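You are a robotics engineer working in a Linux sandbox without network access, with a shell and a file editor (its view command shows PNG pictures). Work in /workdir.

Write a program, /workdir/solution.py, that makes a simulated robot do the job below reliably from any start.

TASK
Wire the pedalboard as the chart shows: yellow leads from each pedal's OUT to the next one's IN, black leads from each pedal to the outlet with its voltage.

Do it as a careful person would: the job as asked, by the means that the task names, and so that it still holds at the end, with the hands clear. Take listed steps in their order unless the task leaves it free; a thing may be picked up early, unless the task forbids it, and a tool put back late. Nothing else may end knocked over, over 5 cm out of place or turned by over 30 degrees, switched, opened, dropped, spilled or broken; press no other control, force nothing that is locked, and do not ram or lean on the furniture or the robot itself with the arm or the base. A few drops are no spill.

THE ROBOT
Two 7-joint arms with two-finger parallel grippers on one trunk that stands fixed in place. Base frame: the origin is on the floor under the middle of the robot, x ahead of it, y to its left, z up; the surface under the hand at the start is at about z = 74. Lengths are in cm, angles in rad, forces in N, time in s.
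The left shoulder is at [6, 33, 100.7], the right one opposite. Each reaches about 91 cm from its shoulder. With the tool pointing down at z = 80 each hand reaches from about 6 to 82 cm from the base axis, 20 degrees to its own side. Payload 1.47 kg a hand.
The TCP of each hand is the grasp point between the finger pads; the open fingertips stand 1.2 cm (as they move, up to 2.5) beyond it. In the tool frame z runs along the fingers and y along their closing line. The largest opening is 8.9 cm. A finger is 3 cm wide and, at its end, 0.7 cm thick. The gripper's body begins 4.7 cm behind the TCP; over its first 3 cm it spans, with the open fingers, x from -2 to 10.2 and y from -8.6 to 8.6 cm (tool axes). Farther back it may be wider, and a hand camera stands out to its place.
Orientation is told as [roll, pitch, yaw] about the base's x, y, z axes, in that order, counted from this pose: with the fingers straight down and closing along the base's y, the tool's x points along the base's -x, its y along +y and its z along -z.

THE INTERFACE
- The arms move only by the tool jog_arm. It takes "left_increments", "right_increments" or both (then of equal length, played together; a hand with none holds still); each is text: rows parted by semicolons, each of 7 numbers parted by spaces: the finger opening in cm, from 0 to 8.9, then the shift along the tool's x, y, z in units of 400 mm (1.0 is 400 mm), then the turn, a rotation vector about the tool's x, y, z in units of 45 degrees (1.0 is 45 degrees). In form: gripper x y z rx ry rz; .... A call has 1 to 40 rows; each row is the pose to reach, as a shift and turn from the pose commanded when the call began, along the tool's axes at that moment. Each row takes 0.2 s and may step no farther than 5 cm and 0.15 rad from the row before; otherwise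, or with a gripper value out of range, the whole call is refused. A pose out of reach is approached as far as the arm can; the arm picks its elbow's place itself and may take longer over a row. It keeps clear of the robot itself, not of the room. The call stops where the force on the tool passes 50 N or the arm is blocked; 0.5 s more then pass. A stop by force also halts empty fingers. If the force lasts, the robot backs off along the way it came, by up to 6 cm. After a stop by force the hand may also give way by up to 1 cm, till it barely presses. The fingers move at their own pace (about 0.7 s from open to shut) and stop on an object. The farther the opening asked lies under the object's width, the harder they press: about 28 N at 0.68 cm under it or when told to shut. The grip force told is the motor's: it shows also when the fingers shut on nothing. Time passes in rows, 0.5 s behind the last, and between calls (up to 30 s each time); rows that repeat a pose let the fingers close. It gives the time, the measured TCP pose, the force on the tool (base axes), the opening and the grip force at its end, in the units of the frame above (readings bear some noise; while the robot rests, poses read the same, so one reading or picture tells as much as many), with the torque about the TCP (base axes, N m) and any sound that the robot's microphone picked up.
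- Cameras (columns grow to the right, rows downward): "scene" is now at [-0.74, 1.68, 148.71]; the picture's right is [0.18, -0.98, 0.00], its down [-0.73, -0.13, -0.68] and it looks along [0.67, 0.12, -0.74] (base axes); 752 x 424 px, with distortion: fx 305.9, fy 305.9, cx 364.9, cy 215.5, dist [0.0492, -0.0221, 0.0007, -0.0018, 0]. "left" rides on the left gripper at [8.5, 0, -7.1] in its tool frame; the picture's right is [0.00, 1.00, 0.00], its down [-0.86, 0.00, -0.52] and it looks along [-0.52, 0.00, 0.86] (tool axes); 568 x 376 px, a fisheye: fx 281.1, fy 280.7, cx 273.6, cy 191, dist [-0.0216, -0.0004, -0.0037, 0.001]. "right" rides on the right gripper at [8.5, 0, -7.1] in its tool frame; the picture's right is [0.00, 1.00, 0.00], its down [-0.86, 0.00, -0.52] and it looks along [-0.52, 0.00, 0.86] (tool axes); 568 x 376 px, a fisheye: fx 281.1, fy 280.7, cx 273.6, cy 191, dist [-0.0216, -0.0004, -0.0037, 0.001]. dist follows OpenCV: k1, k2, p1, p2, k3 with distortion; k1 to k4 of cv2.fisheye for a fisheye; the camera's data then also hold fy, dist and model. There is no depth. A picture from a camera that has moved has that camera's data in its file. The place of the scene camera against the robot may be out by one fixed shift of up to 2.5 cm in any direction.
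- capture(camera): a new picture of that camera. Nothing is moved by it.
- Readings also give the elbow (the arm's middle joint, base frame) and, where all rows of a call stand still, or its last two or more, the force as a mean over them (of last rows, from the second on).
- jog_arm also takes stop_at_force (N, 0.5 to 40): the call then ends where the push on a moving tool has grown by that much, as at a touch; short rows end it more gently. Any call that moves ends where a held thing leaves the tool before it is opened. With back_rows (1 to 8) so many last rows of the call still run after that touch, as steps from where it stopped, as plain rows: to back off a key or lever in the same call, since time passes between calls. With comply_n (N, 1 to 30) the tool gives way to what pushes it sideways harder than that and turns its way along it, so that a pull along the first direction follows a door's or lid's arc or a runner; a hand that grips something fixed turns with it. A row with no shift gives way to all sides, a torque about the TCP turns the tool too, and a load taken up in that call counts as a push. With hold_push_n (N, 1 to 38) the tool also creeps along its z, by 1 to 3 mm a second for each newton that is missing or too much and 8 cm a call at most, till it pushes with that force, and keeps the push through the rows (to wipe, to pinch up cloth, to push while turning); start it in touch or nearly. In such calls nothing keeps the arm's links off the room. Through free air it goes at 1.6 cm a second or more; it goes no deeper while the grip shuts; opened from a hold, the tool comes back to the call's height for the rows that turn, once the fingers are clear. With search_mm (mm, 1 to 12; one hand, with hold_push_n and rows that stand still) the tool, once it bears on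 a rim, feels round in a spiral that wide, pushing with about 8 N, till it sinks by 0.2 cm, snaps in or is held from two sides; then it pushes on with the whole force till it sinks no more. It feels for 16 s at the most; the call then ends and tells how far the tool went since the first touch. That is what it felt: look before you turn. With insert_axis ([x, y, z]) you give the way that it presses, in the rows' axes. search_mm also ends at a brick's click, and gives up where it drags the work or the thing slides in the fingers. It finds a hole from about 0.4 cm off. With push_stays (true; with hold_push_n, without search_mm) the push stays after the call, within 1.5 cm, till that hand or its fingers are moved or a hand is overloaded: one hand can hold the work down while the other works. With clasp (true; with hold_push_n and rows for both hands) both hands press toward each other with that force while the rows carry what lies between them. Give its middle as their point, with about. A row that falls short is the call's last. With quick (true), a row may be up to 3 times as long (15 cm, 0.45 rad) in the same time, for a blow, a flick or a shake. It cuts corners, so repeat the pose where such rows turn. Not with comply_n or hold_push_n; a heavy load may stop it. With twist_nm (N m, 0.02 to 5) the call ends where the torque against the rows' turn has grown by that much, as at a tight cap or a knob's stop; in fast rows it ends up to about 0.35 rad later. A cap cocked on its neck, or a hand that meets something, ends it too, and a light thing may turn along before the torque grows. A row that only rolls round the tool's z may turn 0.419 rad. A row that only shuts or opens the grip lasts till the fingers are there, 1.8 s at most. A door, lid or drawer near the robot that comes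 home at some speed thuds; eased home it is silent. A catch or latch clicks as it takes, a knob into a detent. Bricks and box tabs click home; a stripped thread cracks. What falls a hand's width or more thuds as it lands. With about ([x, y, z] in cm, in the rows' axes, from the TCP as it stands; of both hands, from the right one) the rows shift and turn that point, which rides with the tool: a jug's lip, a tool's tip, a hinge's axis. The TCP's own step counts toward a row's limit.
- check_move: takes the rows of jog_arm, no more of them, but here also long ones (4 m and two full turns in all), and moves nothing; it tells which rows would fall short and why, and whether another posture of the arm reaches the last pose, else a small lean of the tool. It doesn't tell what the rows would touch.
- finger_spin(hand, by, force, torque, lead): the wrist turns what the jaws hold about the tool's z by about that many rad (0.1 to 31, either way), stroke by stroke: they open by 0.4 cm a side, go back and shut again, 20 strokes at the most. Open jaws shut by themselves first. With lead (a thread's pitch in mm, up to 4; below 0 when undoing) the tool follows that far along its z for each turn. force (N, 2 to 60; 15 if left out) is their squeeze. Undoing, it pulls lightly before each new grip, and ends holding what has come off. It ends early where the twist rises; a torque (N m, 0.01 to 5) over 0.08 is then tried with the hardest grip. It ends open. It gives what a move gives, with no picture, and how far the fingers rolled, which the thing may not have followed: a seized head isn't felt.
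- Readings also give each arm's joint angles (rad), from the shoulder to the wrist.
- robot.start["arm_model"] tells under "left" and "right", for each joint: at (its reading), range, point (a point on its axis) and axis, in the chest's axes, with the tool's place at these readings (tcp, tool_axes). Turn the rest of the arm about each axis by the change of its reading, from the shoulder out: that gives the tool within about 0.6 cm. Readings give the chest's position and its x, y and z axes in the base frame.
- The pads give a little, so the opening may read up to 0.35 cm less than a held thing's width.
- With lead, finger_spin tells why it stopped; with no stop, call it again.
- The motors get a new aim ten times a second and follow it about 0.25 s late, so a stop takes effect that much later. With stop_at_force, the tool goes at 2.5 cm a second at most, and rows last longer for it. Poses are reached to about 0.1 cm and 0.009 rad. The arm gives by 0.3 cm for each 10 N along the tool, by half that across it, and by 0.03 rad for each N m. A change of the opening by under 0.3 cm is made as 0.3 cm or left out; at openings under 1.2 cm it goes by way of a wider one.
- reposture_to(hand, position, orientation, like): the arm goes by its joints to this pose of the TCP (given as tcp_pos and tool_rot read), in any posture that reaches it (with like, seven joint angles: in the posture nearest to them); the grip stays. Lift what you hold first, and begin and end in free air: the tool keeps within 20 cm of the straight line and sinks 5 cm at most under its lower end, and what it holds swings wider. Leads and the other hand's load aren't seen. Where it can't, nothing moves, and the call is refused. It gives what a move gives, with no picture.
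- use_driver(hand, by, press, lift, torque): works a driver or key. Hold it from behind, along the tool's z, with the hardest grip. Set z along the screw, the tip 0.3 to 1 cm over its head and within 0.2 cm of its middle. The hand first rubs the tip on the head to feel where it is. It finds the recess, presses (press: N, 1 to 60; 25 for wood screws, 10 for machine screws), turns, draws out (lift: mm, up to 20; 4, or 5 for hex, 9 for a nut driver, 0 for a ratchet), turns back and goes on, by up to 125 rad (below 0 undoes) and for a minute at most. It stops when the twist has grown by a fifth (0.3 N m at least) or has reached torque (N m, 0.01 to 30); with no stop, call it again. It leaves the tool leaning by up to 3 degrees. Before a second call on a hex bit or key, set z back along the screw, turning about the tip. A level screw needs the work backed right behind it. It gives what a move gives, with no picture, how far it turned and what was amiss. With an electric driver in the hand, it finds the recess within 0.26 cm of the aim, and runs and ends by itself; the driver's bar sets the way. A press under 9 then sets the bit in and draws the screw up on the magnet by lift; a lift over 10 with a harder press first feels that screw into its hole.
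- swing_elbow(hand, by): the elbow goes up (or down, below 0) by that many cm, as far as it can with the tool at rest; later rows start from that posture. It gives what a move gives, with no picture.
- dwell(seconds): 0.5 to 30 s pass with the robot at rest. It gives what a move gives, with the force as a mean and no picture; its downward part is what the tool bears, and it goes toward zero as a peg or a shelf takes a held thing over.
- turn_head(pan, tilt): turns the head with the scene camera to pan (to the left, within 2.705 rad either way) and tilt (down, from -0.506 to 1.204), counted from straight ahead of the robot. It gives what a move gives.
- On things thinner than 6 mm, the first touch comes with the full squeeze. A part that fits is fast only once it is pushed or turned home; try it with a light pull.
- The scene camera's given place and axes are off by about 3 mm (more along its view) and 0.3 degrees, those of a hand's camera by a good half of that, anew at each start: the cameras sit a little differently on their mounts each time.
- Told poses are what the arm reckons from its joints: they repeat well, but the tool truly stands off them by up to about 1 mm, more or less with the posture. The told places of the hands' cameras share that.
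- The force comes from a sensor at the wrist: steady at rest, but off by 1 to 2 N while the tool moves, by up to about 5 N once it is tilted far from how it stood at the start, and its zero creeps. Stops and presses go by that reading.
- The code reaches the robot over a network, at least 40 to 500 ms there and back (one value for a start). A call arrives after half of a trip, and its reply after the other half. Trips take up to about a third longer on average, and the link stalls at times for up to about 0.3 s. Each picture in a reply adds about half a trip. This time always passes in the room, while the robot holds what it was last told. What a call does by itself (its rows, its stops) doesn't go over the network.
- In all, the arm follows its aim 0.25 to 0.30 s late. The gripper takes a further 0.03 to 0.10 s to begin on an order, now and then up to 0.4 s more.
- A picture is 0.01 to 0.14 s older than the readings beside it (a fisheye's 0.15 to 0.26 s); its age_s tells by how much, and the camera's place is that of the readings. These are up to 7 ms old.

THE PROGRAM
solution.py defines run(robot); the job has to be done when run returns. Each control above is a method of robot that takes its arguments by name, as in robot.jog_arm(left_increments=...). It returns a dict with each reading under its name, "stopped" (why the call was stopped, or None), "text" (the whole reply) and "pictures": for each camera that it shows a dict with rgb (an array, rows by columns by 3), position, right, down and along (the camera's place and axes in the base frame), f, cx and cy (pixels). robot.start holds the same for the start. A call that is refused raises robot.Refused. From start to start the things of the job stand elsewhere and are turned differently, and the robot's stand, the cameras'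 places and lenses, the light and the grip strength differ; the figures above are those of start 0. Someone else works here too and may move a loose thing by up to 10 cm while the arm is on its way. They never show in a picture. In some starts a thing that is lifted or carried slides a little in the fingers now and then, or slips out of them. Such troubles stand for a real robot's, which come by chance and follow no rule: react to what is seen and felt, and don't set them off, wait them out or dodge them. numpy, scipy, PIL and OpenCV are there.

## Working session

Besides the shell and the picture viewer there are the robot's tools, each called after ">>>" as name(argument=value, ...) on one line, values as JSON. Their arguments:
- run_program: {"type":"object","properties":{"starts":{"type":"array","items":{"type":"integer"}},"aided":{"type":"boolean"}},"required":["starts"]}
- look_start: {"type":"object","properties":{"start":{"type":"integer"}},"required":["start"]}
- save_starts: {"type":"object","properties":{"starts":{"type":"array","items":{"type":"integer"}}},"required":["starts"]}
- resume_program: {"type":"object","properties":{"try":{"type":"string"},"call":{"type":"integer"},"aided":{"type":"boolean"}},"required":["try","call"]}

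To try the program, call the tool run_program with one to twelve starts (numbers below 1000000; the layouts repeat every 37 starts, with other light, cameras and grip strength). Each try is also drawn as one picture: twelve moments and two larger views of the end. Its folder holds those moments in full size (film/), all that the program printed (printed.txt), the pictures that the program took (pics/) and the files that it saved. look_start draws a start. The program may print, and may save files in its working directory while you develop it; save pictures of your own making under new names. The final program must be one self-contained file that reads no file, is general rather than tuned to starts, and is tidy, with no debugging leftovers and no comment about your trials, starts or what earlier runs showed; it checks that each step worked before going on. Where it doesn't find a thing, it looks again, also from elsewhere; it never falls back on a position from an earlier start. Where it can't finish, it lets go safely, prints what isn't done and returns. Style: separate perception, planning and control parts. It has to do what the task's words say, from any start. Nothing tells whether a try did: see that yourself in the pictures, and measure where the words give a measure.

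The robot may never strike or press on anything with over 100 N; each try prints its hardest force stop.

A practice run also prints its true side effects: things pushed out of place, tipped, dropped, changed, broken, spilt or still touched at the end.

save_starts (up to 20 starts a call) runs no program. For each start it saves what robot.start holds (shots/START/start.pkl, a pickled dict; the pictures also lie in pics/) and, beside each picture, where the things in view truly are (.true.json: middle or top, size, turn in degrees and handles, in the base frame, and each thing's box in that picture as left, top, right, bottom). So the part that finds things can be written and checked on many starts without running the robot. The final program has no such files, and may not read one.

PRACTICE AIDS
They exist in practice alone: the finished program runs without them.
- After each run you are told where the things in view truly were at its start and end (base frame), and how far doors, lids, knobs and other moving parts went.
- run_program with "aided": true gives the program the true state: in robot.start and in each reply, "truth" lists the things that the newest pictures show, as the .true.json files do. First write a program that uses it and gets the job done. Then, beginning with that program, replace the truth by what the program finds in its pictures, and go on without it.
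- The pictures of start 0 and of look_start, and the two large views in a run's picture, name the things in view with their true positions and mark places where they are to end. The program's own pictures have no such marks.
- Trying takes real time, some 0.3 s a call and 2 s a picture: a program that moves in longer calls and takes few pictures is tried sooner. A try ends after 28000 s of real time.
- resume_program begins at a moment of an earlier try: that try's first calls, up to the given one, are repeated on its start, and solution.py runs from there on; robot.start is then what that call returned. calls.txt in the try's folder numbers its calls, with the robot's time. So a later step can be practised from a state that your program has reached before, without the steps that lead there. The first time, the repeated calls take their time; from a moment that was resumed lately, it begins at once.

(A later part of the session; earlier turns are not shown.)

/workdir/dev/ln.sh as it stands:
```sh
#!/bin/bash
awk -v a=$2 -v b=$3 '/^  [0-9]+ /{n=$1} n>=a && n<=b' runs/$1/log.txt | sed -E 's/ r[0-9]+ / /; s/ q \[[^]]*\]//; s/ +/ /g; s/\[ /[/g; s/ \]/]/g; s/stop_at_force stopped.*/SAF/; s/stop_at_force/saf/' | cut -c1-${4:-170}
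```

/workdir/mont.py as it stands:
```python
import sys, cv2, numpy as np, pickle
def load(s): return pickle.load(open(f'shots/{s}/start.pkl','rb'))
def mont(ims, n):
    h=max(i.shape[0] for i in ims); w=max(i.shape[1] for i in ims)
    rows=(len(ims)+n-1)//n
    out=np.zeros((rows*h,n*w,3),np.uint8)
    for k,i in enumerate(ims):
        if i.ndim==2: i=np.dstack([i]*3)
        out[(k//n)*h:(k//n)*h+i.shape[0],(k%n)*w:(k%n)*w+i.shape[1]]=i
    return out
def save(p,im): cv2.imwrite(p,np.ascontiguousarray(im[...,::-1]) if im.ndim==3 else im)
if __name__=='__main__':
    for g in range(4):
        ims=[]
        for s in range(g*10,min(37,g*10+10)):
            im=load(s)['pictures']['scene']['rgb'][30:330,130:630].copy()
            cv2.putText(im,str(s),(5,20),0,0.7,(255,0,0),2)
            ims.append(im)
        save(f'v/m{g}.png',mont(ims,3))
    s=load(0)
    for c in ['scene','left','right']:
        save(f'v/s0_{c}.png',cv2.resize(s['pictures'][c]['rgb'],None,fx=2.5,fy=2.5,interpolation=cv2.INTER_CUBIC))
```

>>> run_program(starts=[22,23,25,27,28,29,30,32])

```text
start 22: the program ran to its end; ended at 1185 s after 536 calls; force stops 0; side effects: none; picture: runs/029_start22/film.png
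truly, at the start (base frame, cm): patch lead middle [46.7, 27.4, 74.3]; patch plug middle [40.9, 35.0, 74.7], turned 6.0 degrees; patch plug middle [44.5, 36.7, 74.7], turned -11.0 degrees; patch lead middle [45.3, 3.0, 74.3]; patch plug middle [40.4, 11.2, 74.7], turned 0.0 degrees; patch plug middle [44.2, 12.5, 74.7], turned -18.0 degrees; patch lead middle [53.2, -16.5, 74.3]; patch plug middle [50.8, -8.6, 74.7], turned 16.0 degrees; patch plug middle [54.5, -7.0, 74.7], turned -148.0 degrees; power lead middle [66.9, 51.6, 74.2]; power plug middle [57.8, 47.0, 74.6], turned 100.0 degrees; power plug middle [56.8, 50.9, 74.6], turned 101.0 degrees; power lead middle [66.7, 41.7, 74.3]; power plug middle [56.9, 39.3, 74.6], turned 75.0 degrees; power plug middle [56.7, 43.3, 74.6], turned -23.0 degrees; power lead middle [65.6, -21.0, 74.2]
truly, at the end (base frame, cm): patch lead middle [50.8, 25.1, 77.8]; patch plug middle [60.1, 27.2, 78.7], turned 91.0 degrees; patch plug middle [60.1, 23.2, 78.7], turned 120.0 degrees; patch lead middle [52.4, 8.1, 77.2]; patch plug middle [60.2, 16.8, 78.7], turned 92.0 degrees; patch plug middle [60.1, -0.6, 78.7], turned -99.0 degrees; patch lead middle [52.0, -6.2, 78.1]; patch plug middle [60.3, -7.1, 78.7], turned 100.0 degrees; patch plug middle [60.3, -11.1, 78.7], turned -91.0 degrees; power lead middle [51.0, 13.1, 77.2]; power plug middle [59.1, 20.0, 78.7], turned -92.0 degrees; power plug middle [59.2, 9.6, 78.7], turned -87.0 degrees; power lead middle [50.6, 21.6, 76.4]; power plug middle [59.1, 30.4, 78.7], turned 122.0 degrees; power plug middle [59.2, 12.7, 78.7], turned -93.0 degrees; power lead middle [50.8, -4.7, 76.4]

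start 23: the program ran to its end; ended at 1127 s after 559 calls; force stops 0; side effects: none; picture: runs/029_start23/film.png
truly, at the start (base frame, cm): patch lead middle [43.6, 20.6, 74.3]; patch plug middle [39.7, 29.3, 74.7], turned -56.0 degrees; patch plug middle [43.6, 30.2, 74.7], turned -118.0 degrees; patch lead middle [42.2, 5.6, 74.3]; patch plug middle [43.0, 15.1, 74.8], turned -76.0 degrees; patch plug middle [46.9, 13.9, 74.7], turned -34.0 degrees; patch lead middle [57.9, -12.7, 74.3]; patch plug middle [52.0, -5.1, 74.7], turned 5.0 degrees; patch plug middle [55.7, -3.4, 74.7], turned -8.0 degrees; power lead middle [67.6, 52.6, 74.2]; power plug middle [59.9, 46.0, 74.6], turned 119.0 degrees; power plug middle [57.9, 49.4, 74.6], turned 119.0 degrees; power lead middle [61.5, 26.0, 74.3]; power plug middle [52.2, 30.0, 74.6], turned 38.0 degrees; power plug middle [54.4, 33.3, 74.6], turned -53.0 degrees; power lead middle [57.7, -18.4, 74.2]
truly, at the end (base frame, cm): patch lead middle [52.8, 25.2, 77.4]; patch plug middle [62.0, 27.6, 78.7], turned 92.0 degrees; patch plug middle [62.1, 23.6, 78.7], turned -125.0 degrees; patch lead middle [54.5, 8.4, 77.2]; patch plug middle [62.1, 17.2, 78.7], turned 92.0 degrees; patch plug middle [62.4, -0.3, 78.7], turned -105.0 degrees; patch lead middle [53.2, -8.7, 77.5]; patch plug middle [62.4, -6.7, 78.7], turned -93.0 degrees; patch plug middle [62.5, -10.7, 78.7], turned -93.0 degrees; power lead middle [52.6, 14.9, 77.0]; power plug middle [61.2, 10.0, 78.7], turned 91.0 degrees; power plug middle [61.1, 20.4, 78.7], turned -89.0 degrees; power lead middle [52.5, 22.0, 76.3]; power plug middle [60.9, 30.8, 78.7], turned -97.0 degrees; power plug middle [61.1, 13.1, 78.7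], turned -93.0 degrees; power lead middle [59.2, -2.4, 78.4]

start 25: the program ran to its end; ended at 1277 s after 619 calls; force stops 0; side effects: none; picture: runs/029_start25/film.png
truly, at the start (base frame, cm): patch lead middle [42.5, 22.3, 74.3]; patch plug middle [44.8, 31.6, 74.7], turned -45.0 degrees; patch plug middle [48.4, 29.9, 74.7], turned -62.0 degrees; patch lead middle [60.3, -6.3, 74.3]; patch plug middle [58.2, 3.1, 74.7], turned -21.0 degrees; patch plug middle [62.2, 3.1, 74.7], turned -31.0 degrees; patch lead middle [41.3, -21.1, 74.3]; patch plug middle [41.0, -11.6, 74.7], turned -29.0 degrees; patch plug middle [44.9, -12.3, 74.7], turned -47.0 degrees; power lead middle [56.1, 37.1, 74.3]; power plug middle [46.0, 38.0, 74.6], turned 56.0 degrees; power plug middle [47.1, 41.8, 74.6], turned -42.0 degrees; power lead middle [68.3, 27.1, 74.2]; power plug middle [59.3, 22.5, 74.6], turned 76.0 degrees; power plug middle [58.2, 26.4, 74.6], turned 38.0 degrees; power lead middle [64.6, -13.6, 74.3]
truly, at the end (base frame, cm): patch lead middle [58.1, 19.8, 77.4]; patch plug middle [67.3, 22.2, 78.7], turned 91.0 degrees; patch plug middle [67.4, 18.2, 78.7], turned 97.0 degrees; patch lead middle [59.6, 3.2, 77.2]; patch plug middle [67.4, 11.8, 78.7], turned 101.0 degrees; patch plug middle [67.3, -5.7, 78.7], turned -91.0 degrees; patch lead middle [58.4, -15.0, 77.0]; patch plug middle [67.3, -12.1, 78.7], turned 91.0 degrees; patch plug middle [67.3, -16.1, 78.7], turned 99.0 degrees; power lead middle [58.9, 9.3, 77.2]; power plug middle [66.3, 4.6, 78.7], turned -90.0 degrees; power plug middle [66.3, 15.0, 78.7], turned 88.0 degrees; power lead middle [58.1, 16.7, 77.6]; power plug middle [66.3, 7.7, 78.6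], turned -82.0 degrees; power plug middle [66.2, 25.4, 78.7], turned 88.0 degrees; power lead middle [59.0, -9.1, 76.9]

start 27: the program crashed; ended at 1492 s after 808 calls; force stops 0; side effects: pb power2 a on the floor; pb power2 b on the floor; picture: runs/029_start27/film.png
truly, at the start (base frame, cm): patch lead middle [42.9, 25.5, 74.3]; patch plug middle [43.2, 35.1, 74.7], turned -33.0 degrees; patch plug middle [47.1, 34.1, 74.7], turned -50.0 degrees; patch lead middle [50.4, 1.4, 74.3]; patch plug middle [46.2, 10.0, 74.7], turned -5.0 degrees; patch plug middle [50.1, 10.9, 74.7], turned -23.0 degrees; patch lead middle [58.6, -6.9, 74.3]; patch plug middle [56.5, 2.4, 74.7], turned -86.0 degrees; patch plug middle [60.5, 2.4, 74.7], turned -82.0 degrees; power lead middle [59.9, 51.8, 74.3]; power plug middle [49.7, 50.9, 74.6], turned 75.0 degrees; power plug middle [50.4, 54.8, 74.6], turned 70.0 degrees; power lead middle [64.8, 45.1, 74.3]; power plug middle [57.1, 38.4, 74.6], turned -48.0 degrees; power plug middle [55.2, 41.9, 74.6], turned 117.0 degrees; power lead middle [63.4, -11.3, 74.4]
truly, at the end (base frame, cm): patch lead middle [58.8, 28.5, 77.1]; patch plug middle [67.6, 32.5, 78.7], turned 92.0 degrees; patch plug middle [67.5, 28.5, 78.7], turned 99.0 degrees; patch lead middle [54.9, -0.5, 76.5]; patch plug middle [67.6, -5.8, 78.7], turned -94.0 degrees; patch plug middle [49.3, -1.2, 74.7], turned 60.0 degrees; patch lead middle [58.2, -3.5, 75.8]; patch plug middle [67.6, -1.8, 78.7], turned -99.0 degrees; patch plug middle [67.2, -7.7, 74.7], turned -101.0 degrees; power lead middle [59.1, 22.9, 77.1]; power plug middle [66.6, 14.9, 78.7], turned -90.0 degrees; power plug middle [66.6, 25.3, 78.7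], turned -75.0 degrees; power lead middle [60.7, 26.1, 77.6]; power plug middle [66.5, 17.9, 78.6], turned -112.0 degrees; power plug middle [66.6, 35.7, 78.7], turned 91.0 degrees; power lead middle [41.3, -7.7, 0.4]
Traceback (most recent call last):
  File "solution.py", line 1699, in run
    job.wire_all()
    ~~~~~~~~~~~~^^
  File "solution.py", line 1678, in wire_all
    self.wire(link)
    ~~~~~~~~~^^^^^^
  File "solution.py", line 1279, in wire
    searches += not self.first_end(link)
                    ~~~~~~~~~~~~~~^^^^^^
  File "solution.py", line 1307, in first_end
    if self.tug(table, link.kind, plug, path, leashes, shifted_lays(table, plug, path)) or not grasp:
       ~~~~~~~~^^^^^^^^^^^^^^^^^^^^^^^^^^^^^^^^^^^^^^^^^^^^^^^^^^^^^^^^^^^^^^^^^^^^^^^^
  File "solution.py", line 1564, in tug
    tug = min((tug for arm in self.arms.values()
  File "solution.py", line 1565, in <genexpr>
    for tug in plan_tugs(table, kind, plug, path, leashes, lays, arm, self.taken)),
               ~~~~~~~~~^^^^^^^^^^^^^^^^^^^^^^^^^^^^^^^^^^^^^^^^^^^^^^^^^^^^^^^^^
  File "solution.py", line 971, in plan_tugs
    pinches = cord_pinches(table, kind, path, leashes, arm, taken)
  File "solution.py", line 943, in cord_pinches
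    run, pinches = run_of(path), []
                   ~~~~~~^^^^^^
  File "solution.py", line 896, in run_of
    return np.unwrap(bearing(np.gradient(ndimage.gaussian_filter1d(path, 1.5, axis=0, mode='nearest'), axis=0)))
                             ~~~~~~~~~~~^^^^^^^^^^^^^^^^^^^^^^^^^^^^^^^^^^^^^^^^^^^^^^^^^^^^^^^^^^^^^^^^^^^^^^
ValueError: Shape of array too small to calculate a numerical gradient, at least (edge_order + 1) elements are required.

start 28: the program ran to its end; ended at 1346 s after 633 calls; force stops 0; side effects: none; picture: runs/029_start28/film.png
truly, at the start (base frame, cm): patch lead middle [57.1, 23.8, 74.3]; patch plug middle [50.7, 30.9, 74.7], turned 9.0 degrees; patch plug middle [54.2, 32.9, 74.7], turned -3.0 degrees; patch lead middle [48.3, 4.1, 74.3]; patch plug middle [49.1, 13.7, 74.7], turned -35.0 degrees; patch plug middle [52.9, 12.5, 74.7], turned -53.0 degrees; patch lead middle [36.9, -21.2, 74.3]; patch plug middle [38.0, -11.7, 74.7], turned -38.0 degrees; patch plug middle [41.8, -13.0, 74.7], turned -55.0 degrees; power lead middle [67.6, 44.6, 74.3]; power plug middle [57.7, 46.4, 74.6], turned 59.0 degrees; power plug middle [59.1, 50.1, 74.6], turned -58.0 degrees; power lead middle [58.6, 42.3, 74.2]; power plug middle [49.4, 40.9, 74.6], turned 95.0 degrees; power plug middle [48.6, 44.8, 74.6], turned -69.0 degrees; power lead middle [60.2, -6.4, 74.3]
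truly, at the end (base frame, cm): patch lead middle [50.3, 24.8, 77.7]; patch plug middle [59.5, 27.0, 78.7], turned -99.0 degrees; patch plug middle [59.6, 23.0, 78.7], turned -89.0 degrees; patch lead middle [52.2, 7.6, 77.2]; patch plug middle [59.8, 16.5, 78.7], turned 93.0 degrees; patch plug middle [60.2, -0.9, 78.7], turned -99.0 degrees; patch lead middle [51.2, -9.7, 77.8]; patch plug middle [60.4, -7.3, 78.7], turned 92.0 degrees; patch plug middle [60.5, -11.3, 78.7], turned 93.0 degrees; power lead middle [51.0, 13.4, 77.6]; power plug middle [58.6, 19.7, 78.7], turned -115.0 degrees; power plug middle [58.9, 9.3, 78.7], turned 96.0 degrees; power lead middle [50.2, 21.9, 76.4]; power plug middle [58.3, 30.1, 78.7], turned -164.0 degrees; power plug middle [58.8, 12.5, 78.7], turned -91.0 degrees; power lead middle [50.6, 1.1, 77.1]

start 29: the program ran to its end; ended at 1554 s after 743 calls; force stops 0; side effects: none; picture: runs/029_start29/film.png
truly, at the start (base frame, cm): patch lead middle [42.3, 23.8, 74.3]; patch plug middle [40.4, 33.2, 74.7], turned -19.0 degrees; patch plug middle [44.4, 33.1, 74.7], turned -37.0 degrees; patch lead middle [54.9, -1.6, 74.3]; patch plug middle [48.6, 5.7, 74.7], turned 10.0 degrees; patch plug middle [52.1, 7.6, 74.7], turned -8.0 degrees; patch lead middle [49.2, -23.6, 74.4]; patch plug middle [50.3, -15.7, 74.7], turned -9.0 degrees; patch plug middle [54.3, -15.5, 74.7], turned -26.0 degrees; power lead middle [64.6, 47.7, 74.2]; power plug middle [57.8, 40.2, 74.6], turned 126.0 degrees; power plug middle [55.4, 43.4, 74.6], turned 126.0 degrees; power lead middle [61.7, 35.0, 74.2]; power plug middle [53.0, 29.8, 74.6], turned 94.0 degrees; power plug middle [51.6, 33.6, 74.6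], turned -32.0 degrees; power lead middle [62.4, -23.5, 74.2]
truly, at the end (base frame, cm): patch lead middle [51.4, 20.9, 77.8]; patch plug middle [60.8, 22.3, 78.7], turned 86.0 degrees; patch plug middle [60.6, 18.3, 78.7], turned 92.0 degrees; patch lead middle [51.9, 3.0, 77.6]; patch plug middle [60.1, 11.9, 78.7], turned 87.0 degrees; patch plug middle [58.7, -5.5, 78.7], turned 100.0 degrees; patch lead middle [50.3, -10.4, 77.1]; patch plug middle [58.2, -11.9, 78.7], turned 88.0 degrees; patch plug middle [57.9, -15.9, 78.7], turned 91.0 degrees; power lead middle [50.3, 10.7, 77.3]; power plug middle [59.2, 15.2, 78.7], turned -98.0 degrees; power plug middle [58.5, 4.8, 78.7], turned -93.0 degrees; power lead middle [50.9, 17.4, 76.3]; power plug middle [60.1, 25.5, 78.7], turned -110.0 degrees; power plug middle [58.7, 7.9, 78.7], turned -97.0 degrees; power lead middle [54.8, -6.2, 78.2]

start 30: the program crashed; ended at 1850 s after 921 calls; force stops 0; side effects: pb power0 a is still touched; picture: runs/029_start30/film.png
truly, at the start (base frame, cm): patch lead middle [49.1, 26.9, 74.3]; patch plug middle [49.8, 34.8, 74.7], turned -27.0 degrees; patch plug middle [53.8, 34.2, 74.7], turned -30.0 degrees; patch lead middle [46.5, 14.1, 74.3]; patch plug middle [44.1, 23.4, 74.7], turned -47.0 degrees; patch plug middle [48.1, 23.5, 74.8], turned -75.0 degrees; patch lead middle [53.1, -2.1, 74.3]; patch plug middle [52.4, 7.4, 74.7], turned -27.0 degrees; patch plug middle [56.4, 6.8, 74.7], turned -45.0 degrees; power lead middle [57.3, 52.1, 74.3]; power plug middle [47.2, 51.8, 74.6], turned 69.0 degrees; power plug middle [47.9, 55.7, 74.6], turned -63.0 degrees; power lead middle [64.7, 41.4, 74.3]; power plug middle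 [55.3, 45.2, 74.6], turned 42.0 degrees; power plug middle [57.5, 48.5, 74.6], turned -119.0 degrees; power lead middle [67.9, -3.8, 74.3]
truly, at the end (base frame, cm): patch lead middle [60.1, 37.4, 77.6]; patch plug middle [68.0, 37.5, 78.7], turned 88.0 degrees; patch plug middle [67.8, 33.5, 78.7], turned 150.0 degrees; patch lead middle [59.1, 18.8, 77.4]; patch plug middle [67.4, 27.1, 78.7], turned 88.0 degrees; patch plug middle [66.4, 9.7, 78.7], turned -105.0 degrees; patch lead middle [56.7, 1.6, 77.3]; patch plug middle [66.0, 3.3, 78.7], turned 88.0 degrees; patch plug middle [65.8, -0.7, 78.7], turned 111.0 degrees; power lead middle [58.3, 32.6, 78.2]; power plug middle [65.6, 23.1, 78.8], turned -101.0 degrees; power plug middle [67.0, 40.8, 78.7], turned 126.0 degrees; power lead middle [58.7, 24.1, 76.6]; power plug middle [66.4, 30.4, 78.7], turned 127.0 degrees; power plug middle [65.9, 20.0, 78.7], turned 90.0 degrees; power lead middle [58.2, 7.0, 77.3]
Traceback (most recent call last):
  File "solution.py", line 1699, in run
    job.wire_all()
    ~~~~~~~~~~~~^^
  File "solution.py", line 1678, in wire_all
    self.wire(link)
    ~~~~~~~~~^^^^^^
  File "solution.py", line 1281, in wire
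    failures += 1 if self.second_end(link, anchor, empty[0]) else 2
                     ~~~~~~~~~~~~~~~^^^^^^^^^^^^^^^^^^^^^^^^
  File "solution.py", line 1356, in second_end
    self.place(grasp, table.board.tail(anchor), False)
    ~~~~~~~~~~^^^^^^^^^^^^^^^^^^^^^^^^^^^^^^^^^^^^^^^^
  File "solution.py", line 1383, in place
    self.deliver(arm, held, grasp.socket, tether, hoist)
    ~~~~~~~~~~~~^^^^^^^^^^^^^^^^^^^^^^^^^^^^^^^^^^^^^^^^
  File "solution.py", line 1395, in deliver
    if self.track_board(arm, view) and self.insert(arm, seen, socket):
                                       ~~~~~~~~~~~^^^^^^^^^^^^^^^^^^^
  File "solution.py", line 1476, in insert
    entered = self.steady(self.other(arm), socket) and self.enter(arm, held, socket)
                                                       ~~~~~~~~~~^^^^^^^^^^^^^^^^^^^
  File "solution.py", line 1516, in enter
    arm.jog([arm.pose] * 3, hold_push_n=9, search_mm=search, insert_axis=held.way.tolist(),
    ~~~~~~~^^^^^^^^^^^^^^^^^^^^^^^^^^^^^^^^^^^^^^^^^^^^^^^^^^^^^^^^^^^^^^^^^^^^^^^^^^^^^^^^
  File "solution.py", line 1050, in jog
    told(self, 'jog', len(poses), poses[-1], options)  #DEV
    ~~~~^^^^^^^^^^^^^^^^^^^^^^^^^^^^^^^^^^^^^^^^^^^^^
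  File "solution.py", line 191, in told
    if time.time()-_T0>_CAP: raise SystemError('dev cap')
                             ^^^^^^^^^^^^^^^^^^^^^^^^^^^^
SystemError: dev cap

start 32: the program ran to its end; ended at 1328 s after 559 calls; force stops 0; side effects: none; picture: runs/029_start32/film.png
truly, at the start (base frame, cm): patch lead middle [59.5, 29.3, 74.3]; patch plug middle [52.9, 36.1, 74.7], turned 11.0 degrees; patch plug middle [56.2, 38.2, 74.7], turned -1.0 degrees; patch lead middle [45.7, 6.6, 74.3]; patch plug middle [46.3, 16.2, 74.7], turned -35.0 degrees; patch plug middle [50.1, 15.1, 74.7], turned -52.0 degrees; patch lead middle [48.1, -15.2, 74.3]; patch plug middle [43.2, -6.9, 74.7], turned -1.0 degrees; patch plug middle [47.0, -5.7, 74.7], turned -18.0 degrees; power lead middle [75.7, 54.7, 74.3]; power plug middle [65.9, 52.2, 74.6], turned 85.0 degrees; power plug middle [65.7, 56.2, 74.6], turned -34.0 degrees; power lead middle [64.8, 49.4, 74.2]; power plug middle [55.0, 47.3, 74.6], turned 85.0 degrees; power plug middle [54.8, 51.3, 74.6], turned -73.0 degrees; power lead middle [66.0, -16.1, 74.3]
truly, at the end (base frame, cm): patch lead middle [53.5, 30.5, 77.7]; patch plug middle [62.9, 32.3, 78.7], turned -92.0 degrees; patch plug middle [62.7, 28.3, 78.7], turned -91.0 degrees; patch lead middle [54.8, 13.2, 77.4]; patch plug middle [62.8, 21.9, 78.7], turned 91.0 degrees; patch plug middle [62.6, 4.4, 78.7], turned -103.0 degrees; patch lead middle [53.3, -4.0, 77.4]; patch plug middle [62.5, -2.0, 78.7], turned 91.0 degrees; patch plug middle [62.4, -6.0, 78.7], turned 108.0 degrees; power lead middle [53.3, 18.3, 77.3]; power plug middle [61.8, 25.1, 78.7], turned 94.0 degrees; power plug middle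 [61.5, 14.7, 78.7], turned 89.0 degrees; power lead middle [53.2, 26.9, 76.4]; power plug middle [61.9, 35.5, 78.7], turned 98.0 degrees; power plug middle [61.7, 17.8, 78.7], turned -94.0 degrees; power lead middle [54.6, 1.6, 77.4]
```

```bash
cd /workdir; for s in 27 30; do echo "=== $s"; cat runs/029_start$s/printed.txt | head -5; python dev/hl.py 029_start$s | sed -E 's/RUNIN \[[^g]*//' | cut -c1-220; done
```

```text
=== 27
Traceback (most recent call last):
== FUZZ OUT, PHASER IN
 a0 #3c11 F3(-21,20) l H0.00 g1.40:2.26 g1.40:2.31 SNAP
 a1 #7c45 M(-18,26)h1.8 1/24  l H0.00 g1.40:2.40 g1.40:2.40 SNAP
== DELAY OUT, REVERB IN
 a0 #11c80 F4(-11,-12) r H0.00 g1.40:2.17 THUD@89 g1.40:2.16 SNAP
 a1 #15c115 M(-21,-4)h1.8 3/-10 M(-18,-3)h1.8 4/8 M(-21,-4)h1.8 2/-10 M(-18,-3)h1.8 4/-12  nograsp TUG(-17,-7>-16,-5)
 a2 #20c137 M(-17,-1)h1.9 4/-2 M(-1,-19)h3.0 20/-5 M(-17,-1)h1.9 3/-1 M(-17,-1)h1.9 5/-3  nograsp TUG(-16,-4>-12,0)
 a3 #25c159 M(-22,-2)h2.3 6/-4 M(-22,-2)h2.3 2/-1 M(-22,-2)h2.3 8/-6 M(-22,-2)h2.3 6/-4  nograsp TUG(-20,-5>-19,-24)
 a4 #30c182 M(-22,-26)h-2.4 3/-2 M(-22,-26)h-2.4 4/20  r H0.00 g1.40:2.11 g1.40:2.00 SNAP
== PHASER OUT, DELAY IN
 a0 #35c218 F1(-21,-26)notwin l H0.00 g1.40:2.30 SETDOWN [-15. -1.]
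 a1 #40c241 F1(-17,-6)notwin l H0.20 g1.40:NO
 a2 #43c254 F1(-19,-10)notwin l H0.19 g1.37:NO
 a3 #46c267 F1(-20,-11)notwin l H0.17 g1.40:NO
 a4 #49c280 F1(-20,-14)notwin l H0.19 g1.40:NO
 a5 #52c293 F1(-20,-13)notwin l H0.25 g1.37:NO
 a6 #55c306 F1(-20,-13)notwin l H0.21 g1.37:NO
 a7 #58c319 F1(-20,-13)notwin l TUG(-19,-14>-20,-19)
 a8 #60c333 F1(-21,-18)notwin l H0.23 g1.37:NO
 a9 #63c346 F1(-20,-16)notwin l H0.23 g1.40:NO
 a10 #66c359 F1(-21,-15)notwin l H0.24 g1.37:NO
 a11 #69c372 F1(-20,-14)notwin l TUG(-17,-12>-21,-6)
 a12 #71c384 F1(-20,-13)notwin l TUG(-14,-11>-14,-16)
 a13 #73c396 F1(-20,-19)notwin l H0.29 g1.37:NO
 a14 #76c409 F1(-20,-19)notwin l H0.27 g1.37:NO
 a15 #79c422 F1(-20,-19)notwin l TUG(-18,-20>-14,-24)
== FUZZ 9V, POWER 9V
 a0 #81c436 F4(-13,28) l H0.00 g1.20:2.10 hoist LANDING [-19. -4.] g1.20:1.98 SNAP
 a1 #85c473 M(-17,-5)h-2.0 4/21  l H0.00 g1.20:2.22 g1.20:2.10 SNAP
== REVERB 24V, POWER 24V
 a0 #89c506 F2(-17,-36) r H0.00 g1.20:2.11 g1.20:1.99 SNAP
 a1 #93c537 M(-21,-42)h-2.4 3/22  r H0.00 g1.20:2.14 g1.20:2.00 SNAP
== PHASER 18V, POWER 18V
 a0 #97c571 F2(-17,42) l H0.00 g1.20:2.15 g1.20:2.15 SNAP
 a1 #101c604 M(-20,36)h2.0 5/20  l H0.00 g1.20:2.05 g1.20:2.08 SNAP
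== DELAY 12V, POWER 12V
 a0 #105c639
 a1 #113c657
 a2 #121c677
== PHASER OUT, DELAY IN
 a0 #124c690 F1(-16,-23)notwin l H0.21 
 a1 #128c706 F1(-18,-23)notwin l H0.25 g1.37:NO
 a2 #131c719 F1(-19,-23)notwin l H0.22 g1.40:NO
 a3 #134c732 F1(-19,-22)notwin l H0.24 g1.37:NO
 a4 #137c745 F1(-20,-21)notwin l H0.26 g1.40:NO
 a5 #140c758 F1(-19,-20)notwin l TUG(-17,-16>-20,-10)
 a6 #142c772 F1(-20,-15)notwin l H0.22 g1.37:NO
 a7 #146c787 F1(-19,-14)notwin l H0.20 g1.40:NO
 a8 #151c806 F1(-19,-14)notwin l
=== 30
Traceback (most recent call last):
== FUZZ OUT, PHASER IN
 a0 #3c11 F6(-14,14) l H0.00 g1.39:2.16 g1.39:2.10 SNAP
 a1 #7c45 M(-11,23)h1.3 3/22  l H0.00 g1.39:2.53 g1.39:2.45 nosnap search SNAP
== PHASER OUT, DELAY IN
 a0 #11c91 F4(-21,3) l H0.24 
 a1 #13c98 F4(-21,3) l H0.24 
 a2 #15c107 F4(-21,3) l TUG(-19,-1>-16,2)
 a3 #17c119 F4(-17,7) l H0.00 g1.39:2.35 g1.39:2.28 SNAP
 a4 #21c153 M(-14,3)h1.5 2/14  l H0.00 g1.39:2.32 g1.39:2.30 SNAP
== DELAY OUT, REVERB IN
 a0 #25c185 F2(-10,-13) r H0.00 g1.39:NO
 a1 #28c199 F2(-10,-13) r H0.00 g1.39:2.22 g1.39:2.17 SNAP
 a2 #32c232 M(-11,-8)h1.2 2/23  r H0.00 g1.36:2.28 g1.36:2.15 SNAP
== FUZZ 9V, POWER 9V
 a0 #36c266 F5(-21,36) l H0.00 g1.19:2.00 g1.19:1.98 SNAP
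 a1 #40c297 M(-22,31)h3.1 9/-2 M(-22,31)h-3.1 7/2 M(-22,30)h3.1 14/-2 M(-22,31)h3.1 9/1  nograsp TUG(-17,30>-19,7)
 a2 #45c316 M(-18,4)h-1.7 5/5 M(-18,4)h-1.8 6/7 M(-18,4)h-1.8 5/4 M(-18,4)h-1.7 6/2  nograsp TUG(-17,8>-22,10)
 a3 #50c334 M(-21,6)h-1.9 5/6 M(-21,6)h-1.9 6/-0 M(-21,6)h-1.9 5/4 M(-21,6)h-1.9 6/3  nograsp TUG(-20,10>-15,10)
 a4 #55c352 M(-11,7)h-1.2 6/5 M(-11,7)h-1.2 8/5 M(-11,7)h-1.1 6/4 M(-11,7)h-1.2 7/2  nograsp TUG(-15,14>-19,13)
 a5 #60c370 M(-17,7)h-1.6 6/6 M(-17,7)h-1.7 8/5 M(-17,7)h-1.6 6/4 M(-16,7)h-1.6 7/2  nograsp TUG(-17,18>-22,16)
 a6 #65c388 M(-13,28)h2.5 13/-15 M(-13,28)h2.6 28/-26 M(-18,6)h-1.7 5/1 M(-13,28)h2.5 17/-12  nograsp TUG(-17,11>-25,33)
 a7 #70c407 M(-25,38)h2.1 3/-4 M(-25,38)h2.0 3/1 M(-12,29)h2.7 28/-10 M(-25,38)h2.2 4/1  nograsp TUG(-23,35>-15,34)
 a8 #75c426 ANEW FUZZ 9V True POP@436 g1.19:2.47 hoist LANDING [-19.01 -3.94] g1.19:2.32 SNAP
 a9 #78c471 M(-12,29)h2.7 30/-10 M(-12,29)h2.7 31/-10 M(-16,3)h-2.1 303/-12 M(-16,3)h-2.1 386/-10  nograsp TUG(-10,26>-14,22)
 a10 #83c489 M(-12,29)h2.7 31/-10 M(-16,3)h-2.2 279/-9 M(-16,3)h-2.1 325/-13 M(-16,3)h-2.1 406/-10  nograsp TUG(-10,26>-14,22)
 a11 #88c507 M(-12,29)h2.7 30/-10 M(-11,29)h2.7 33/-10 M(-13,28)h2.5 12/-14 M(-16,3)h-2.1 403/-9  nograsp TUG(-10,26>-14,22)
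 a12 #93c525 M(-12,29)h2.6 23/-8 M(-16,3)h-2.2 311/-8 M(-16,3)h-2.1 323/-12 M(-16,3)h-2.1 369/-10  nograsp TUG(-10,26>-14,22)
 a13 #98c543 M(-16,3)h-2.2 324/-9 M(-12,29)h2.6 30/-10 M(-16,3)h-2.1 306/-14 M(-16,3)h-2.1 383/-11  nograsp TUG(-13,28>-15,18)
 a14 #103c561 M(-12,29)h2.6 28/-10 M(-12,29)h2.6 30/-10 M(-16,3)h-2.1 331/-12 M(-16,3)h-2.1 382/-10  nograsp TUG(-10,26>-14,22)
 a15 #108c579 M(-16,3)h-2.2 398/-8 M(-16,3)h-2.2 286/-8 M(-16,3)h-2.1 304/-13 M(-16,3)h-2.1 383/-9  nograsp TUG(-11,29>-18,23)
== REVERB 24V, POWER 24V
 a0 #113c598 F5(-8,-22) r H0.00 g1.19:2.11 hoist LANDING [-24. 0.] g1.19:1.96 SNAP
 a1 #117c636 M(-24,0)h2.4 4/21  l H0.00 g1.19:2.13 g1.19:2.19 SNAP
== PHASER 18V, POWER 18V
 a0 #121c669 F3(-16,3) l H0.00 g1.19:2.14 hoist HAUL SETDOWN [-23. 4.]
 a1 #126c695 F3(-11,29) l H0.34 
 a2 #128c702 F3(-12,28) l H0.32 
 a3 #130c709 F3(-11,29) l H0.33 
 a4 #132c718 F3(-12,28) l H0.32 
 a5 #134c727 F3(-12,28) l TUG(-5,26>-10,25)
 a6 #136c739 F4(-15,27) l H0.13 
 a7 #138c746 F4(-15,26) l H0.13 g1.19:2.66 hoist LANDING [-19. 38.] g1.19:2.64 SNAP
 a8 #142c781 M(-18,40)h1.7 7/18  l H0.00 g1.19:2.04 g1.19:2.04 SNAP
== DELAY 12V, POWER 12V
 a0 #146c814 F3(-18,-43) r H0.00 g1.16:2.18 g1.16:2.06 SNAP
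 a1 #150c848 M(-18,-36)h-1.9 4/20  l H0.00 g1.19:2.10 g1.19:2.08 SNAP
== FUZZ 9V, POWER 9V
 a0 #157c894 M(-23,4)h-0.5 5/20  l H0.00 g1.19:2.05 g1.19:2.03 nosnap
```

```bash
cd /workdir; for s in 22 23 25 28 29 32; do echo "=== $s"; cat runs/029_start$s/printed.txt | head -5; python dev/hl.py 029_start$s | sed -E 's/RUNIN \[[^g]*//; s/ H0.00//' | cut -c1-160 | grep -v -E "^ a[01] #[0-9]+c[0-9]+ [FM][^ ]* *[0-9/]* *[lr] +g[0-9.:]+ (hoist LANDING \[[^]]*\] )?g[0-9.:]+ SNAP( END)?$"; done; python -m dev.t_end 029_start22 029_start23 029_start25 029_start28 029_start29 029_start32
```

```text
=== 22
 #0c3 ORDER 6 [('FUZZ OUT', 28), ('PHASER OUT', 3), ('DELAY OUT', 
== FUZZ OUT, PHASER IN
== PHASER OUT, DELAY IN
== DELAY OUT, REVERB IN
== FUZZ 9V, POWER 9V
 a0 #27c210 F4(-3,31) nograsp TUG(-4,31>-9,33)
 a2 #33c260 M(-19,14)h-1.5 2/23  l g1.21:2.19 g1.21:2.20 SNAP
== REVERB 24V, POWER 24V
 a0 #37c294 F4(-5,-29) r Hnograsp
 a1 #39c301 F4(-4,-32) nograsp TUG(-4,-32>-10,-31)
 a2 #41c313 F4(-9,-27) r g1.21:2.15 hoist LANDING [-19. 4.] g1.21:2.13 SNAP
 a3 #45c351 M(-18,-6)h1.6 2/23  l g1.21:2.04 g1.21:1.98 SNAP
== PHASER 18V, POWER 18V
== DELAY 12V, POWER 12V
=== 23
 #0c3 ORDER 6 [('FUZZ OUT', 21), ('PHASER OUT', 5), ('DELAY OUT', 
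== FUZZ OUT, PHASER IN
== PHASER OUT, DELAY IN
== DELAY OUT, REVERB IN
 a1 #23c188 M- M- M- M-  nograsp TUG(-7,-19>-12,-27)
 a2 #28c210 M(-9,-29)h-1.0 2/20  r H0.07 g1.40:2.40 g1.36:2.37 nosnap search SNAP
== FUZZ 9V, POWER 9V
== REVERB 24V, POWER 24V
 a1 #44c365 M(-15,-42)h3.0 715/-33 M(-14,-38)h3.0 374/-32 M(-14,-38)h2.9 664/-28 M(-29,-6)h3.0 6/13  l g1.19:2.02 g1.19:2.04 SNAP
== PHASER 18V, POWER 18V
== DELAY 12V, POWER 12V
=== 25
 #0c3 ORDER 6 [('FUZZ OUT', 28), ('PHASER OUT', -1), ('DELAY OUT',
== FUZZ OUT, PHASER IN
== PHASER OUT, DELAY IN
 a1 #15c109 M(-4,1)h-0.5 2/23  nograsp TUG(-8,4>-13,-1)
 a2 #17c121 M(-10,-4)h-1.2 2/23  r g1.41:2.32 g1.41:2.31 SNAP
== DELAY OUT, REVERB IN
== FUZZ 9V, POWER 9V
 a0 #29c222 F4(-10,23) l g1.18:2.15 hoist HAUL LANDING [-19. -4.] g1.18:2.04 SNAP
 a1 #33c262 M(-22,35)h2.8 400/-33 M(-21,39)h2.8 343/-33 M(-5,4)h-3.1 14/5 M(-21,39)h2.8 651/-33  nograsp TUG(-11,6>-19,13)
 a2 #38c280 M(-12,7)h-0.4 2/23  l g1.18:2.19 g1.18:2.20 SNAP
== REVERB 24V, POWER 24V
== PHASER 18V, POWER 18V
== DELAY 12V, POWER 12V
 a1 #62c486 M(-19,-21)h-1.5 2/23  r g1.18:1.85 g1.18:1.85 NOBOARD SETDOWN [-18. -1.]
 a2 #68c510 M- M- M- M-  nograsp TUG(-18,-7>-15,-24)
 a3 #73c531 M(-12,-17)h1.5 4/15  r Hnone
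 a4 #75c538 M(-12,-17)h1.5 4/17  r TUG(-18,-18>-18,-20)
 a5 #77c550 M(-13,-18)h1.9 4/15  r H0.26 
 a6 #79c557 M(-13,-18)h1.8 4/14  r TUG(-15,-21>-9,-30)
 a7 #81c569 M(-5,-30)h0.8 8/17  r g1.18:2.10 g1.18:2.06 SNAP END
=== 28
 #0c3 ORDER 6 [('FUZZ OUT', 24), ('PHASER OUT', 4), ('DELAY OUT', 
== FUZZ OUT, PHASER IN
 a0 #3c11 F4(-9,22) l Hnograsp
 a1 #5c18 F4(-9,22) l Hnograsp
 a2 #7c25 F4(-9,22) l TUG(-9,22>-10,27)
 a3 #9c37 F4(-10,27) l g1.40:2.25 hoist LANDING [-20. 37.] g1.40:2.22 SNAP
 a4 #13c73 M(-8,4)h1.2 280/-32 M(-1,14)h2.0 19/-4 M(-8,4)h1.3 250/-33 M(-8,4)h1.2 296/-31  nograsp TUG(-10,15>-18,12)
 a5 #18c93 M(-12,7)h-1.2 2/23  l g1.40:2.23 g1.40:2.24 SNAP
== PHASER OUT, DELAY IN
== DELAY OUT, REVERB IN
== FUZZ 9V, POWER 9V
 a1 #42c303 M(-14,13)h-1.0 2/23  l H0.09 g1.16:2.14 g1.16:2.14 nosnap search nosnap SETDOWN [-12.9 8.05]
 a2 #48c355 M(-13,7)h-0.7 2/23  l g1.20:2.15 g1.20:2.12 SNAP
== REVERB 24V, POWER 24V
== PHASER 18V, POWER 18V
== DELAY 12V, POWER 12V
 a0 #68c531 F1(-7,-21)notwin nograsp TUG(-9,-22>-11,-25)
 a2 #74c582 M(-20,-21)h-1.4 2/23  r g1.20:2.22 g1.20:2.32 SNAP END
=== 29
 #0c3 ORDER 6 [('FUZZ OUT', 29), ('PHASER OUT', 2), ('DELAY OUT', 
== FUZZ OUT, PHASER IN
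== PHASER OUT, DELAY IN
 a0 #11c75 F4(-10,4) l H0.01 g1.40:2.49 g1.40:2.38 SNAP
 a1 #15c109 M(-13,3)h1.4 2/23  l g1.36:NO
 a2 #18c123 M(-13,3)h1.4 2/23  l g1.36:NO
 a3 #21c137 M(-13,3)h1.4 2/23  l TUG(-14,-2>-12,7)
 a4 #23c151 M(-6,2)h0.8 2/23  l g1.36:2.18 g1.36:2.18 SNAP
== DELAY OUT, REVERB IN
 a1 #31c219 M(-2,-13)h-2.7 20/-5 M(-2,-13)h-2.9 19/-2 M(-2,-13)h-2.6 23/-8 M-  nograsp TUG(-10,-12>-17,-12)
 a2 #36c239 M(-8,-4)h1.5 3/20  r H0.14 
 a3 #38c248 MOVED M(-6,-5)h1.2 3/18  nograsp TUG(-8,-9>-16,-7)
 a4 #42c266 M(-8,-4)h1.4 3/17  r g1.40:2.44 SETDOWN [-15. -7.]
 a5 #47c289 M(-7,-5)h1.2 3/22  nograsp TUG(-10,-10>-18,-11)
 a6 #49c303 M(-8,-4)h1.3 3/20  l!indirect g1.36:2.39 SETDOWN [-15. -7.]
 a7 #52c320 M(-8,-4)h1.3 2/22  l!indirect g1.40:2.30 SETDOWN [-16. -7.]
 a8 #55c338 ANEW REVERB IN True POP@348 g1.40:2.45 hoist LANDING [-19.08 -1. ] g1.40:2.33 SNAP
 a9 #58c382 M(-12,-4)h1.6 3/22  r g1.40:2.43 g1.40:2.28 SNAP
== FUZZ 9V, POWER 9V
 a0 #62c420 F4(-9,26) l H0.04 g1.20:2.48 hoist LANDING [-16. -6.] g1.20:2.32 SNAP
== REVERB 24V, POWER 24V
 a0 #70c492 F4(-7,-30) r H0.04 g1.20:2.29 hoist HAUL LANDING [-19. 5.] g1.20:2.09 SNAP
 a1 #74c531 M(-18,1)h3.1 4/19  l H0.05 g1.20:2.30 g1.20:2.23 nosnap search nosnap search nosnap STOP@583[ the held thing left the tool;] SNAP
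== PHASER 18V, POWER 18V
 a1 #83c623 M(-24,34)h2.2 3/22  l H0.03 g1.20:2.21 g1.20:2.16 SNAP
== DELAY 12V, POWER 12V
=== 32
 #0c3 ORDER 6 [('FUZZ OUT', 24), ('PHASER OUT', 1), ('DELAY OUT', 
== FUZZ OUT, PHASER IN
 a1 #7c52 M(-1,15)h2.9 19/-4 M(-13,1)h1.3 587/-23 M(-17,2)h1.3 412/-33 M(-17,2)h1.2 500/-31  nograsp TUG(-12,15>-16,13)
 a2 #12c70 M(-8,7)h-1.1 2/23  l g1.40:2.25 g1.36:2.18 SNAP
== PHASER OUT, DELAY IN
== DELAY OUT, REVERB IN
 a1 #28c199 M- M(-1,-20)h1.9 20/4 M- M-  nograsp TUG(-9,-16>-16,-11)
 a2 #33c221 M(-11,-6)h1.2 2/23  r g1.36:2.04 g1.40:2.22 SNAP
== FUZZ 9V, POWER 9V
== REVERB 24V, POWER 24V
== PHASER 18V, POWER 18V
== DELAY 12V, POWER 12V
```

```bash
cd /workdir; cat dev/t_c.py; cat dev/t_s.py; cat dev/util.py | head -60; dev/ln.sh 029_start27 80 116 200
```

```text
from dev.t_m import *
# centre views: specs run:shot, optional first arg v range
args=sys.argv[1:]; v0,v1=-27,27
if ',' in args[0]: v0,v1=map(float,args.pop(0).split(','))
ims=[]
for spec in args:
    if ':' in spec: d,spec=spec.split(':'); d=d if '_' in d else d.replace('s','_start')
    ims.append(flat(d,int(spec),u0=-30,u1=4,v0=v0,v1=v1,sc=345/(v1-v0)))
save('v/a.png',mont(ims,4))
from dev.util import *
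d=sys.argv[1]; idx=[int(i) for i in sys.argv[2:]] or range(nshots(d))
save('v/a.png',mont([shot(d,i).rgb.astype(np.uint8) for i in idx],2))
import sys,pickle,glob,json,time,types
sys.path.insert(0,'/workdir')
from mont import mont,save
for f in sorted(glob.glob('/workdir/src/*.py')): exec(compile(open(f).read(),f,'exec'))
np.set_printoptions(precision=2,suppress=True,linewidth=200)
def mkview(p):
    st=p['state']; h=p['cam']
    return View(p,np.array(st[h+'_tcp_pos']),tool_axes(st[h+'_tool_rot']),st[h+'_finger_gap'])
def shots(d): return pickle.load(open(f'/workdir/runs/{d}/shots.pkl','rb'))
def truth(s):
    th={}
    for c in ['scene','left','right']:
        for t in json.load(open(f'/workdir/shots/{s%37}/pics/000_{c}.true.json'))['things']: th[(t['name'],tuple(t['centre']))]=t
    return list(th.values())
def show(m,layers=False):
    im=m.rgb.copy(); im[~m.seen]*=0.4
    if layers: im=np.dstack([np.maximum(m.yellow,m.metal),np.maximum(np.maximum(m.yellow,m.metal),0.15*m.top),np.maximum(m.black,m.metal)])*255
    return np.ascontiguousarray(im.astype(np.uint8))
def pt(m,p): return tuple(int(round(v)) for v in m.cells(np.asarray(p))[::-1])
def drawplug(im,m,p,col=(255,0,0)):
    s=ahead(p.heading+np.pi/2)*(p.kind.radius+0.3)
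    cv2.polylines(im,[np.array([pt(m,q) for q in (p.along(-2.6)+s,p.shoulder+s,p.along(p.kind.pin+0.5),p.shoulder-s,p.along(-2.6)-s)])],True,col,1)
def up(im): return np.ascontiguousarray(im[::-1,::-1])
def shot(d,i): return mkview(pickle.load(open(f'/workdir/runs/{d}/shot{i:03d}.pkl','rb')))
def nshots(d): return len(glob.glob(f'/workdir/runs/{d}/shot[0-9]*.pkl'))
def allshots(d): return [shot(d,i) for i in range(nshots(d))]
def tilt_of(v): return np.arcsin(v.axes[2,0])
 81 l travel0 t147 [36.03 51.94 103.69] err [0.04 -0.07 -0.01] h0.50/0.50 tilt0.195 F [-0.8 0.1 0.1] gap 8.88 
 82 r travel0 t149 [56.61 0.46 92.86] err [-0.02 0.09 -0.14] h1.58/1.58 tilt0.094 F [-0.1 -0.1 -0.4] gap 8.88 
 83 r jog3 t151 [56.69 0.38 83.61] err [0.06 0.01 0.11] h1.58/1.58 tilt0.106 F [0.2 -0.2 0.2] gap 2.80 
 [shot 12 call 84]
HOVER (array([-0.13, -0.17, 0.]), np.float64(0.03), np.float32(0.97)) (np.float64(0.0), 2.5999999999999996, 0.1)
 RUNIN [[0.0, 0.0, 0.0], [0.03, 2.4, 0.0], [0.05, 3.8, 0.0]]
 85 r jog3 t153 [56.49 0.17 78.69] err [-0.07 -0.02 0.02] h1.61/1.61 tilt0.101 F [0.4 -0.1 -0.1] gap 2.49 
 86 r jog5 t155 [56.63 0.23 76.66] err [0.07 0.04 -0.01] h1.61/1.61 tilt0.101 F [0.4 0.3 0.1] gap 2.49 saf 
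 87 r jog1 t156 [56.61 0.22 76.66] err [-0.02 -0.01 0.] h1.61/1.61 tilt0.101 F [0. 0.2 0.2] gap 1.40 
 [shot 13 call 88]
HOLD 1.40 [2.16 0. 2.19] [0.01 -0.19]
CARRY hoist False
 89 r jog39 t165 [60.11 -2.16 84.43] err [-0.01 -0.03 -0.03] h0.00/0.00 tilt0.098 F [-0.1 0.4 -0.3] gap 1.40 saf heard: thud, thud
 [shot 14 call 90]
HOLD 1.40 [2.17 -0.09 2.19] [-0.01 0.14]
BOARD [67.97 13.25 0.1] -0.02
STEADY [4.91 2.56] -0.25 0.10
 91 l travel0 t169 [72.9 15.95 93.05] err [0.02 0.13 0.05] h-0.25/-0.25 tilt0.101 F [-0.6 0. 0.1] gap 8.88 
 92 l jog3 t171 [72.92 15.67 86.4] err [0.04 -0.15 -0.01] h-0.25/-0.25 tilt0.094 F [-0.5 0. 0.4] gap 0.00 
 93 l jog5 t173 [72.88 15.86 84.1] err [-0. 0.04 -0.01] h-0.25/-0.25 tilt0.101 F [-0.2 -0.2 0.4] gap 0.00 saf 
 94 l jog10 t175 [72.89 15.83 83.61] err [0.01 0.01 0.7] h-0.26/-0.25 tilt0.105 F [-0.5 0.4 0.9] gap 0.00 SAF
 95 r jog1 t176 [62.04 -1.9 84.52] err [0.02 0.06 0.09] h0.00/0.00 tilt0.099 F [0.1 0.6 -0.3] gap 1.40 
 96 r jog8 t178 [61.92 -2.02 80.61] err [-0.1 -0.06 -0.08] h0.00/0.00 tilt0.106 F [0.2 -0.1 -0.2] gap 1.40 saf 
 97 r jog1 t179 [62.14 -1.93 80.74] err [0.12 0.03 0.05] h0.00/0.00 tilt0.099 F [0. -0.1 -0.1] gap 1.40 
 98 r jog1 t180 [62.02 -2. 80.68] err [-0. -0.04 -0.01] h0.00/0.00 tilt0.099 F [0.1 0. -0.2] gap 1.40 
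 99 r jog13 t184 [64.21 -1.9 80.62] err [-0.21 0.05 -0.07] h0.00/0.00 tilt0.101 F [-4.5 0.8 1.] gap 1.40 saf 
 100 l nudge3 t185 [72.79 15.84 83.66] err [1.14 -0.15 3.05] h-0.26/0.00 tilt0.145 F [6.6 -0.1 29.] gap 0.00 
 PUSH 1.41 [-4.6 0.8 1.2] -0.00 0.00 1.40 other [-0.3 0.2 -0.1]
 101 r nudge2 t186 [64.34 -1.83 80.67] err [-0.27 0.03 -0.] h-0.00/0.00 tilt0.096 F [-9.1 -0.2 1.] gap 1.40 
 PUSH 1.28 [-9.2 -0.2 1.2] -0.01 -0.00 1.40 other [6.9 -0.5 28.8]
 102 r nudge2 t187 [64.5 -1.8 80.69] err [-0.51 0.07 -0.04] h-0.00/0.00 tilt0.091 F [-15.1 -1.6 3.7] gap 1.40 
 PUSH 1.12 [-15.2 -1.6 3.9] -0.01 -0.00 1.40 other [7.4 0. 28.3]
 103 r nudge2 t188 [64.98 -1.85 80.68] err [-0.43 0.09 -0.23] h0.01/0.00 tilt0.092 F [-11.6 -0.3 0.2] gap 1.40 
 PUSH 0.64 [-11.7 -0.3 0.4] -0.01 0.01 1.40 other [7.2 -0.3 28.7]
 104 r nudge2 t190 [65.3 -1.83 80.63] err [-0.51 0.13 -0.29] h0.00/0.00 tilt0.103 F [-11.4 0.4 0.2] gap 1.40 
 PUSH 0.32 [-11.5 0.4 0.4] 0.00 0.00 1.40 other [6.9 -0.5 28.6]
 105 r nudge2 t191 [65.49 -1.83 80.63] err [-0.72 0.11 -0.31] h0.00/0.00 tilt0.098 F [-17.9 -1.7 1.8] gap 1.40 heard: snap
 PUSH 0.13 [-18. -1.7 2.] -0.00 0.00 1.40 other [7.4 -0.3 28.4]
 106 r jog3 t192 [65.5 -1.83 80.64] err [0.01 0. 0.01] h-0.00/0.00 tilt0.094 F [-5.2 0.4 1.2] gap 1.40 
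 107 l jog3 t193 [72.74 15.85 83.66] err [-0.05 0.01 0.] h-0.26/-0.26 tilt0.141 F [-0.3 0.1 0.2] gap 0.00 
INSERT {'snap'} off [-0.12 0.12 -0.05] tilt -0.01 yaw -0.00
 108 r jog1 t195 [65.7 -1.88 80.69] err [0.2 -0.05 0.05] h-0.00/-0.00 tilt0.094 F [-0.1 0.1 -0.2] gap 2.04 
 109 r jog2 t197 [65.67 -1.93 86.49] err [-0.03 -0.05 -0.01] h-0.00/-0.00 tilt0.103 F [-0.2 0.1 -0.2] gap 2.04 
 110 r jog4 t198 [65.65 -1.85 93.01] err [-0.05 0.03 0.01] h-0.00/-0.00 tilt0.091 F [-0.3 0.2 -0.4] gap 8.88 
 111 l jog1 t200 [72.7 15.88 86.43] err [-0.04 0.03 -0.07] h-0.26/-0.26 tilt0.145 F [-0.2 -0.1 0.1] gap 0.00 
 112 l jog4 t202 [72.77 15.82 92.92] err [0.03 -0.03 -0.08] h-0.26/-0.26 tilt0.143 F [-0.1 0.1 0.4] gap 8.88 
 113 l travel0 t205 [36.01 51.97 103.69] err [0.02 -0.04 -0.01] h0.50/0.50 tilt0.199 F [-0.5 0.2 0.1] gap 8.88 
LINK ('DELAY OUT', 'REVERB IN') attempt 1 empty ['REVERB IN']
 114 r travel0 t207 [47.93 -4.97 99.53] err [-0.06 0. 0.03] h0.00/0.00 tilt0.333 F [-0.1 0.7 -0.8] gap 8.88 
 [shot 15 call 115]
 MATES 28.50 expected 2 [([-21.4, -4.0], 1.8, 0.96, 2.7, -10.5), ([-17.6, -3.0], 1.8, 0.96, 3.1, -11.0)]
 116 r travel0 t209 [56.01 -17.96 99.5] err [0.01 0. 0.] h-0.00/0.00 tilt0.328 F [0.1 0.5 -0.5] gap 8.88 
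 [shot 16 call 117]
 MATES 28.50 expected 2 [([-21.6, -3.8], 1.8, 0.72, 24.6, -27.1), ([-17.7, -2.8], 1.8, 0.7, 4.4, 8.3)]
```

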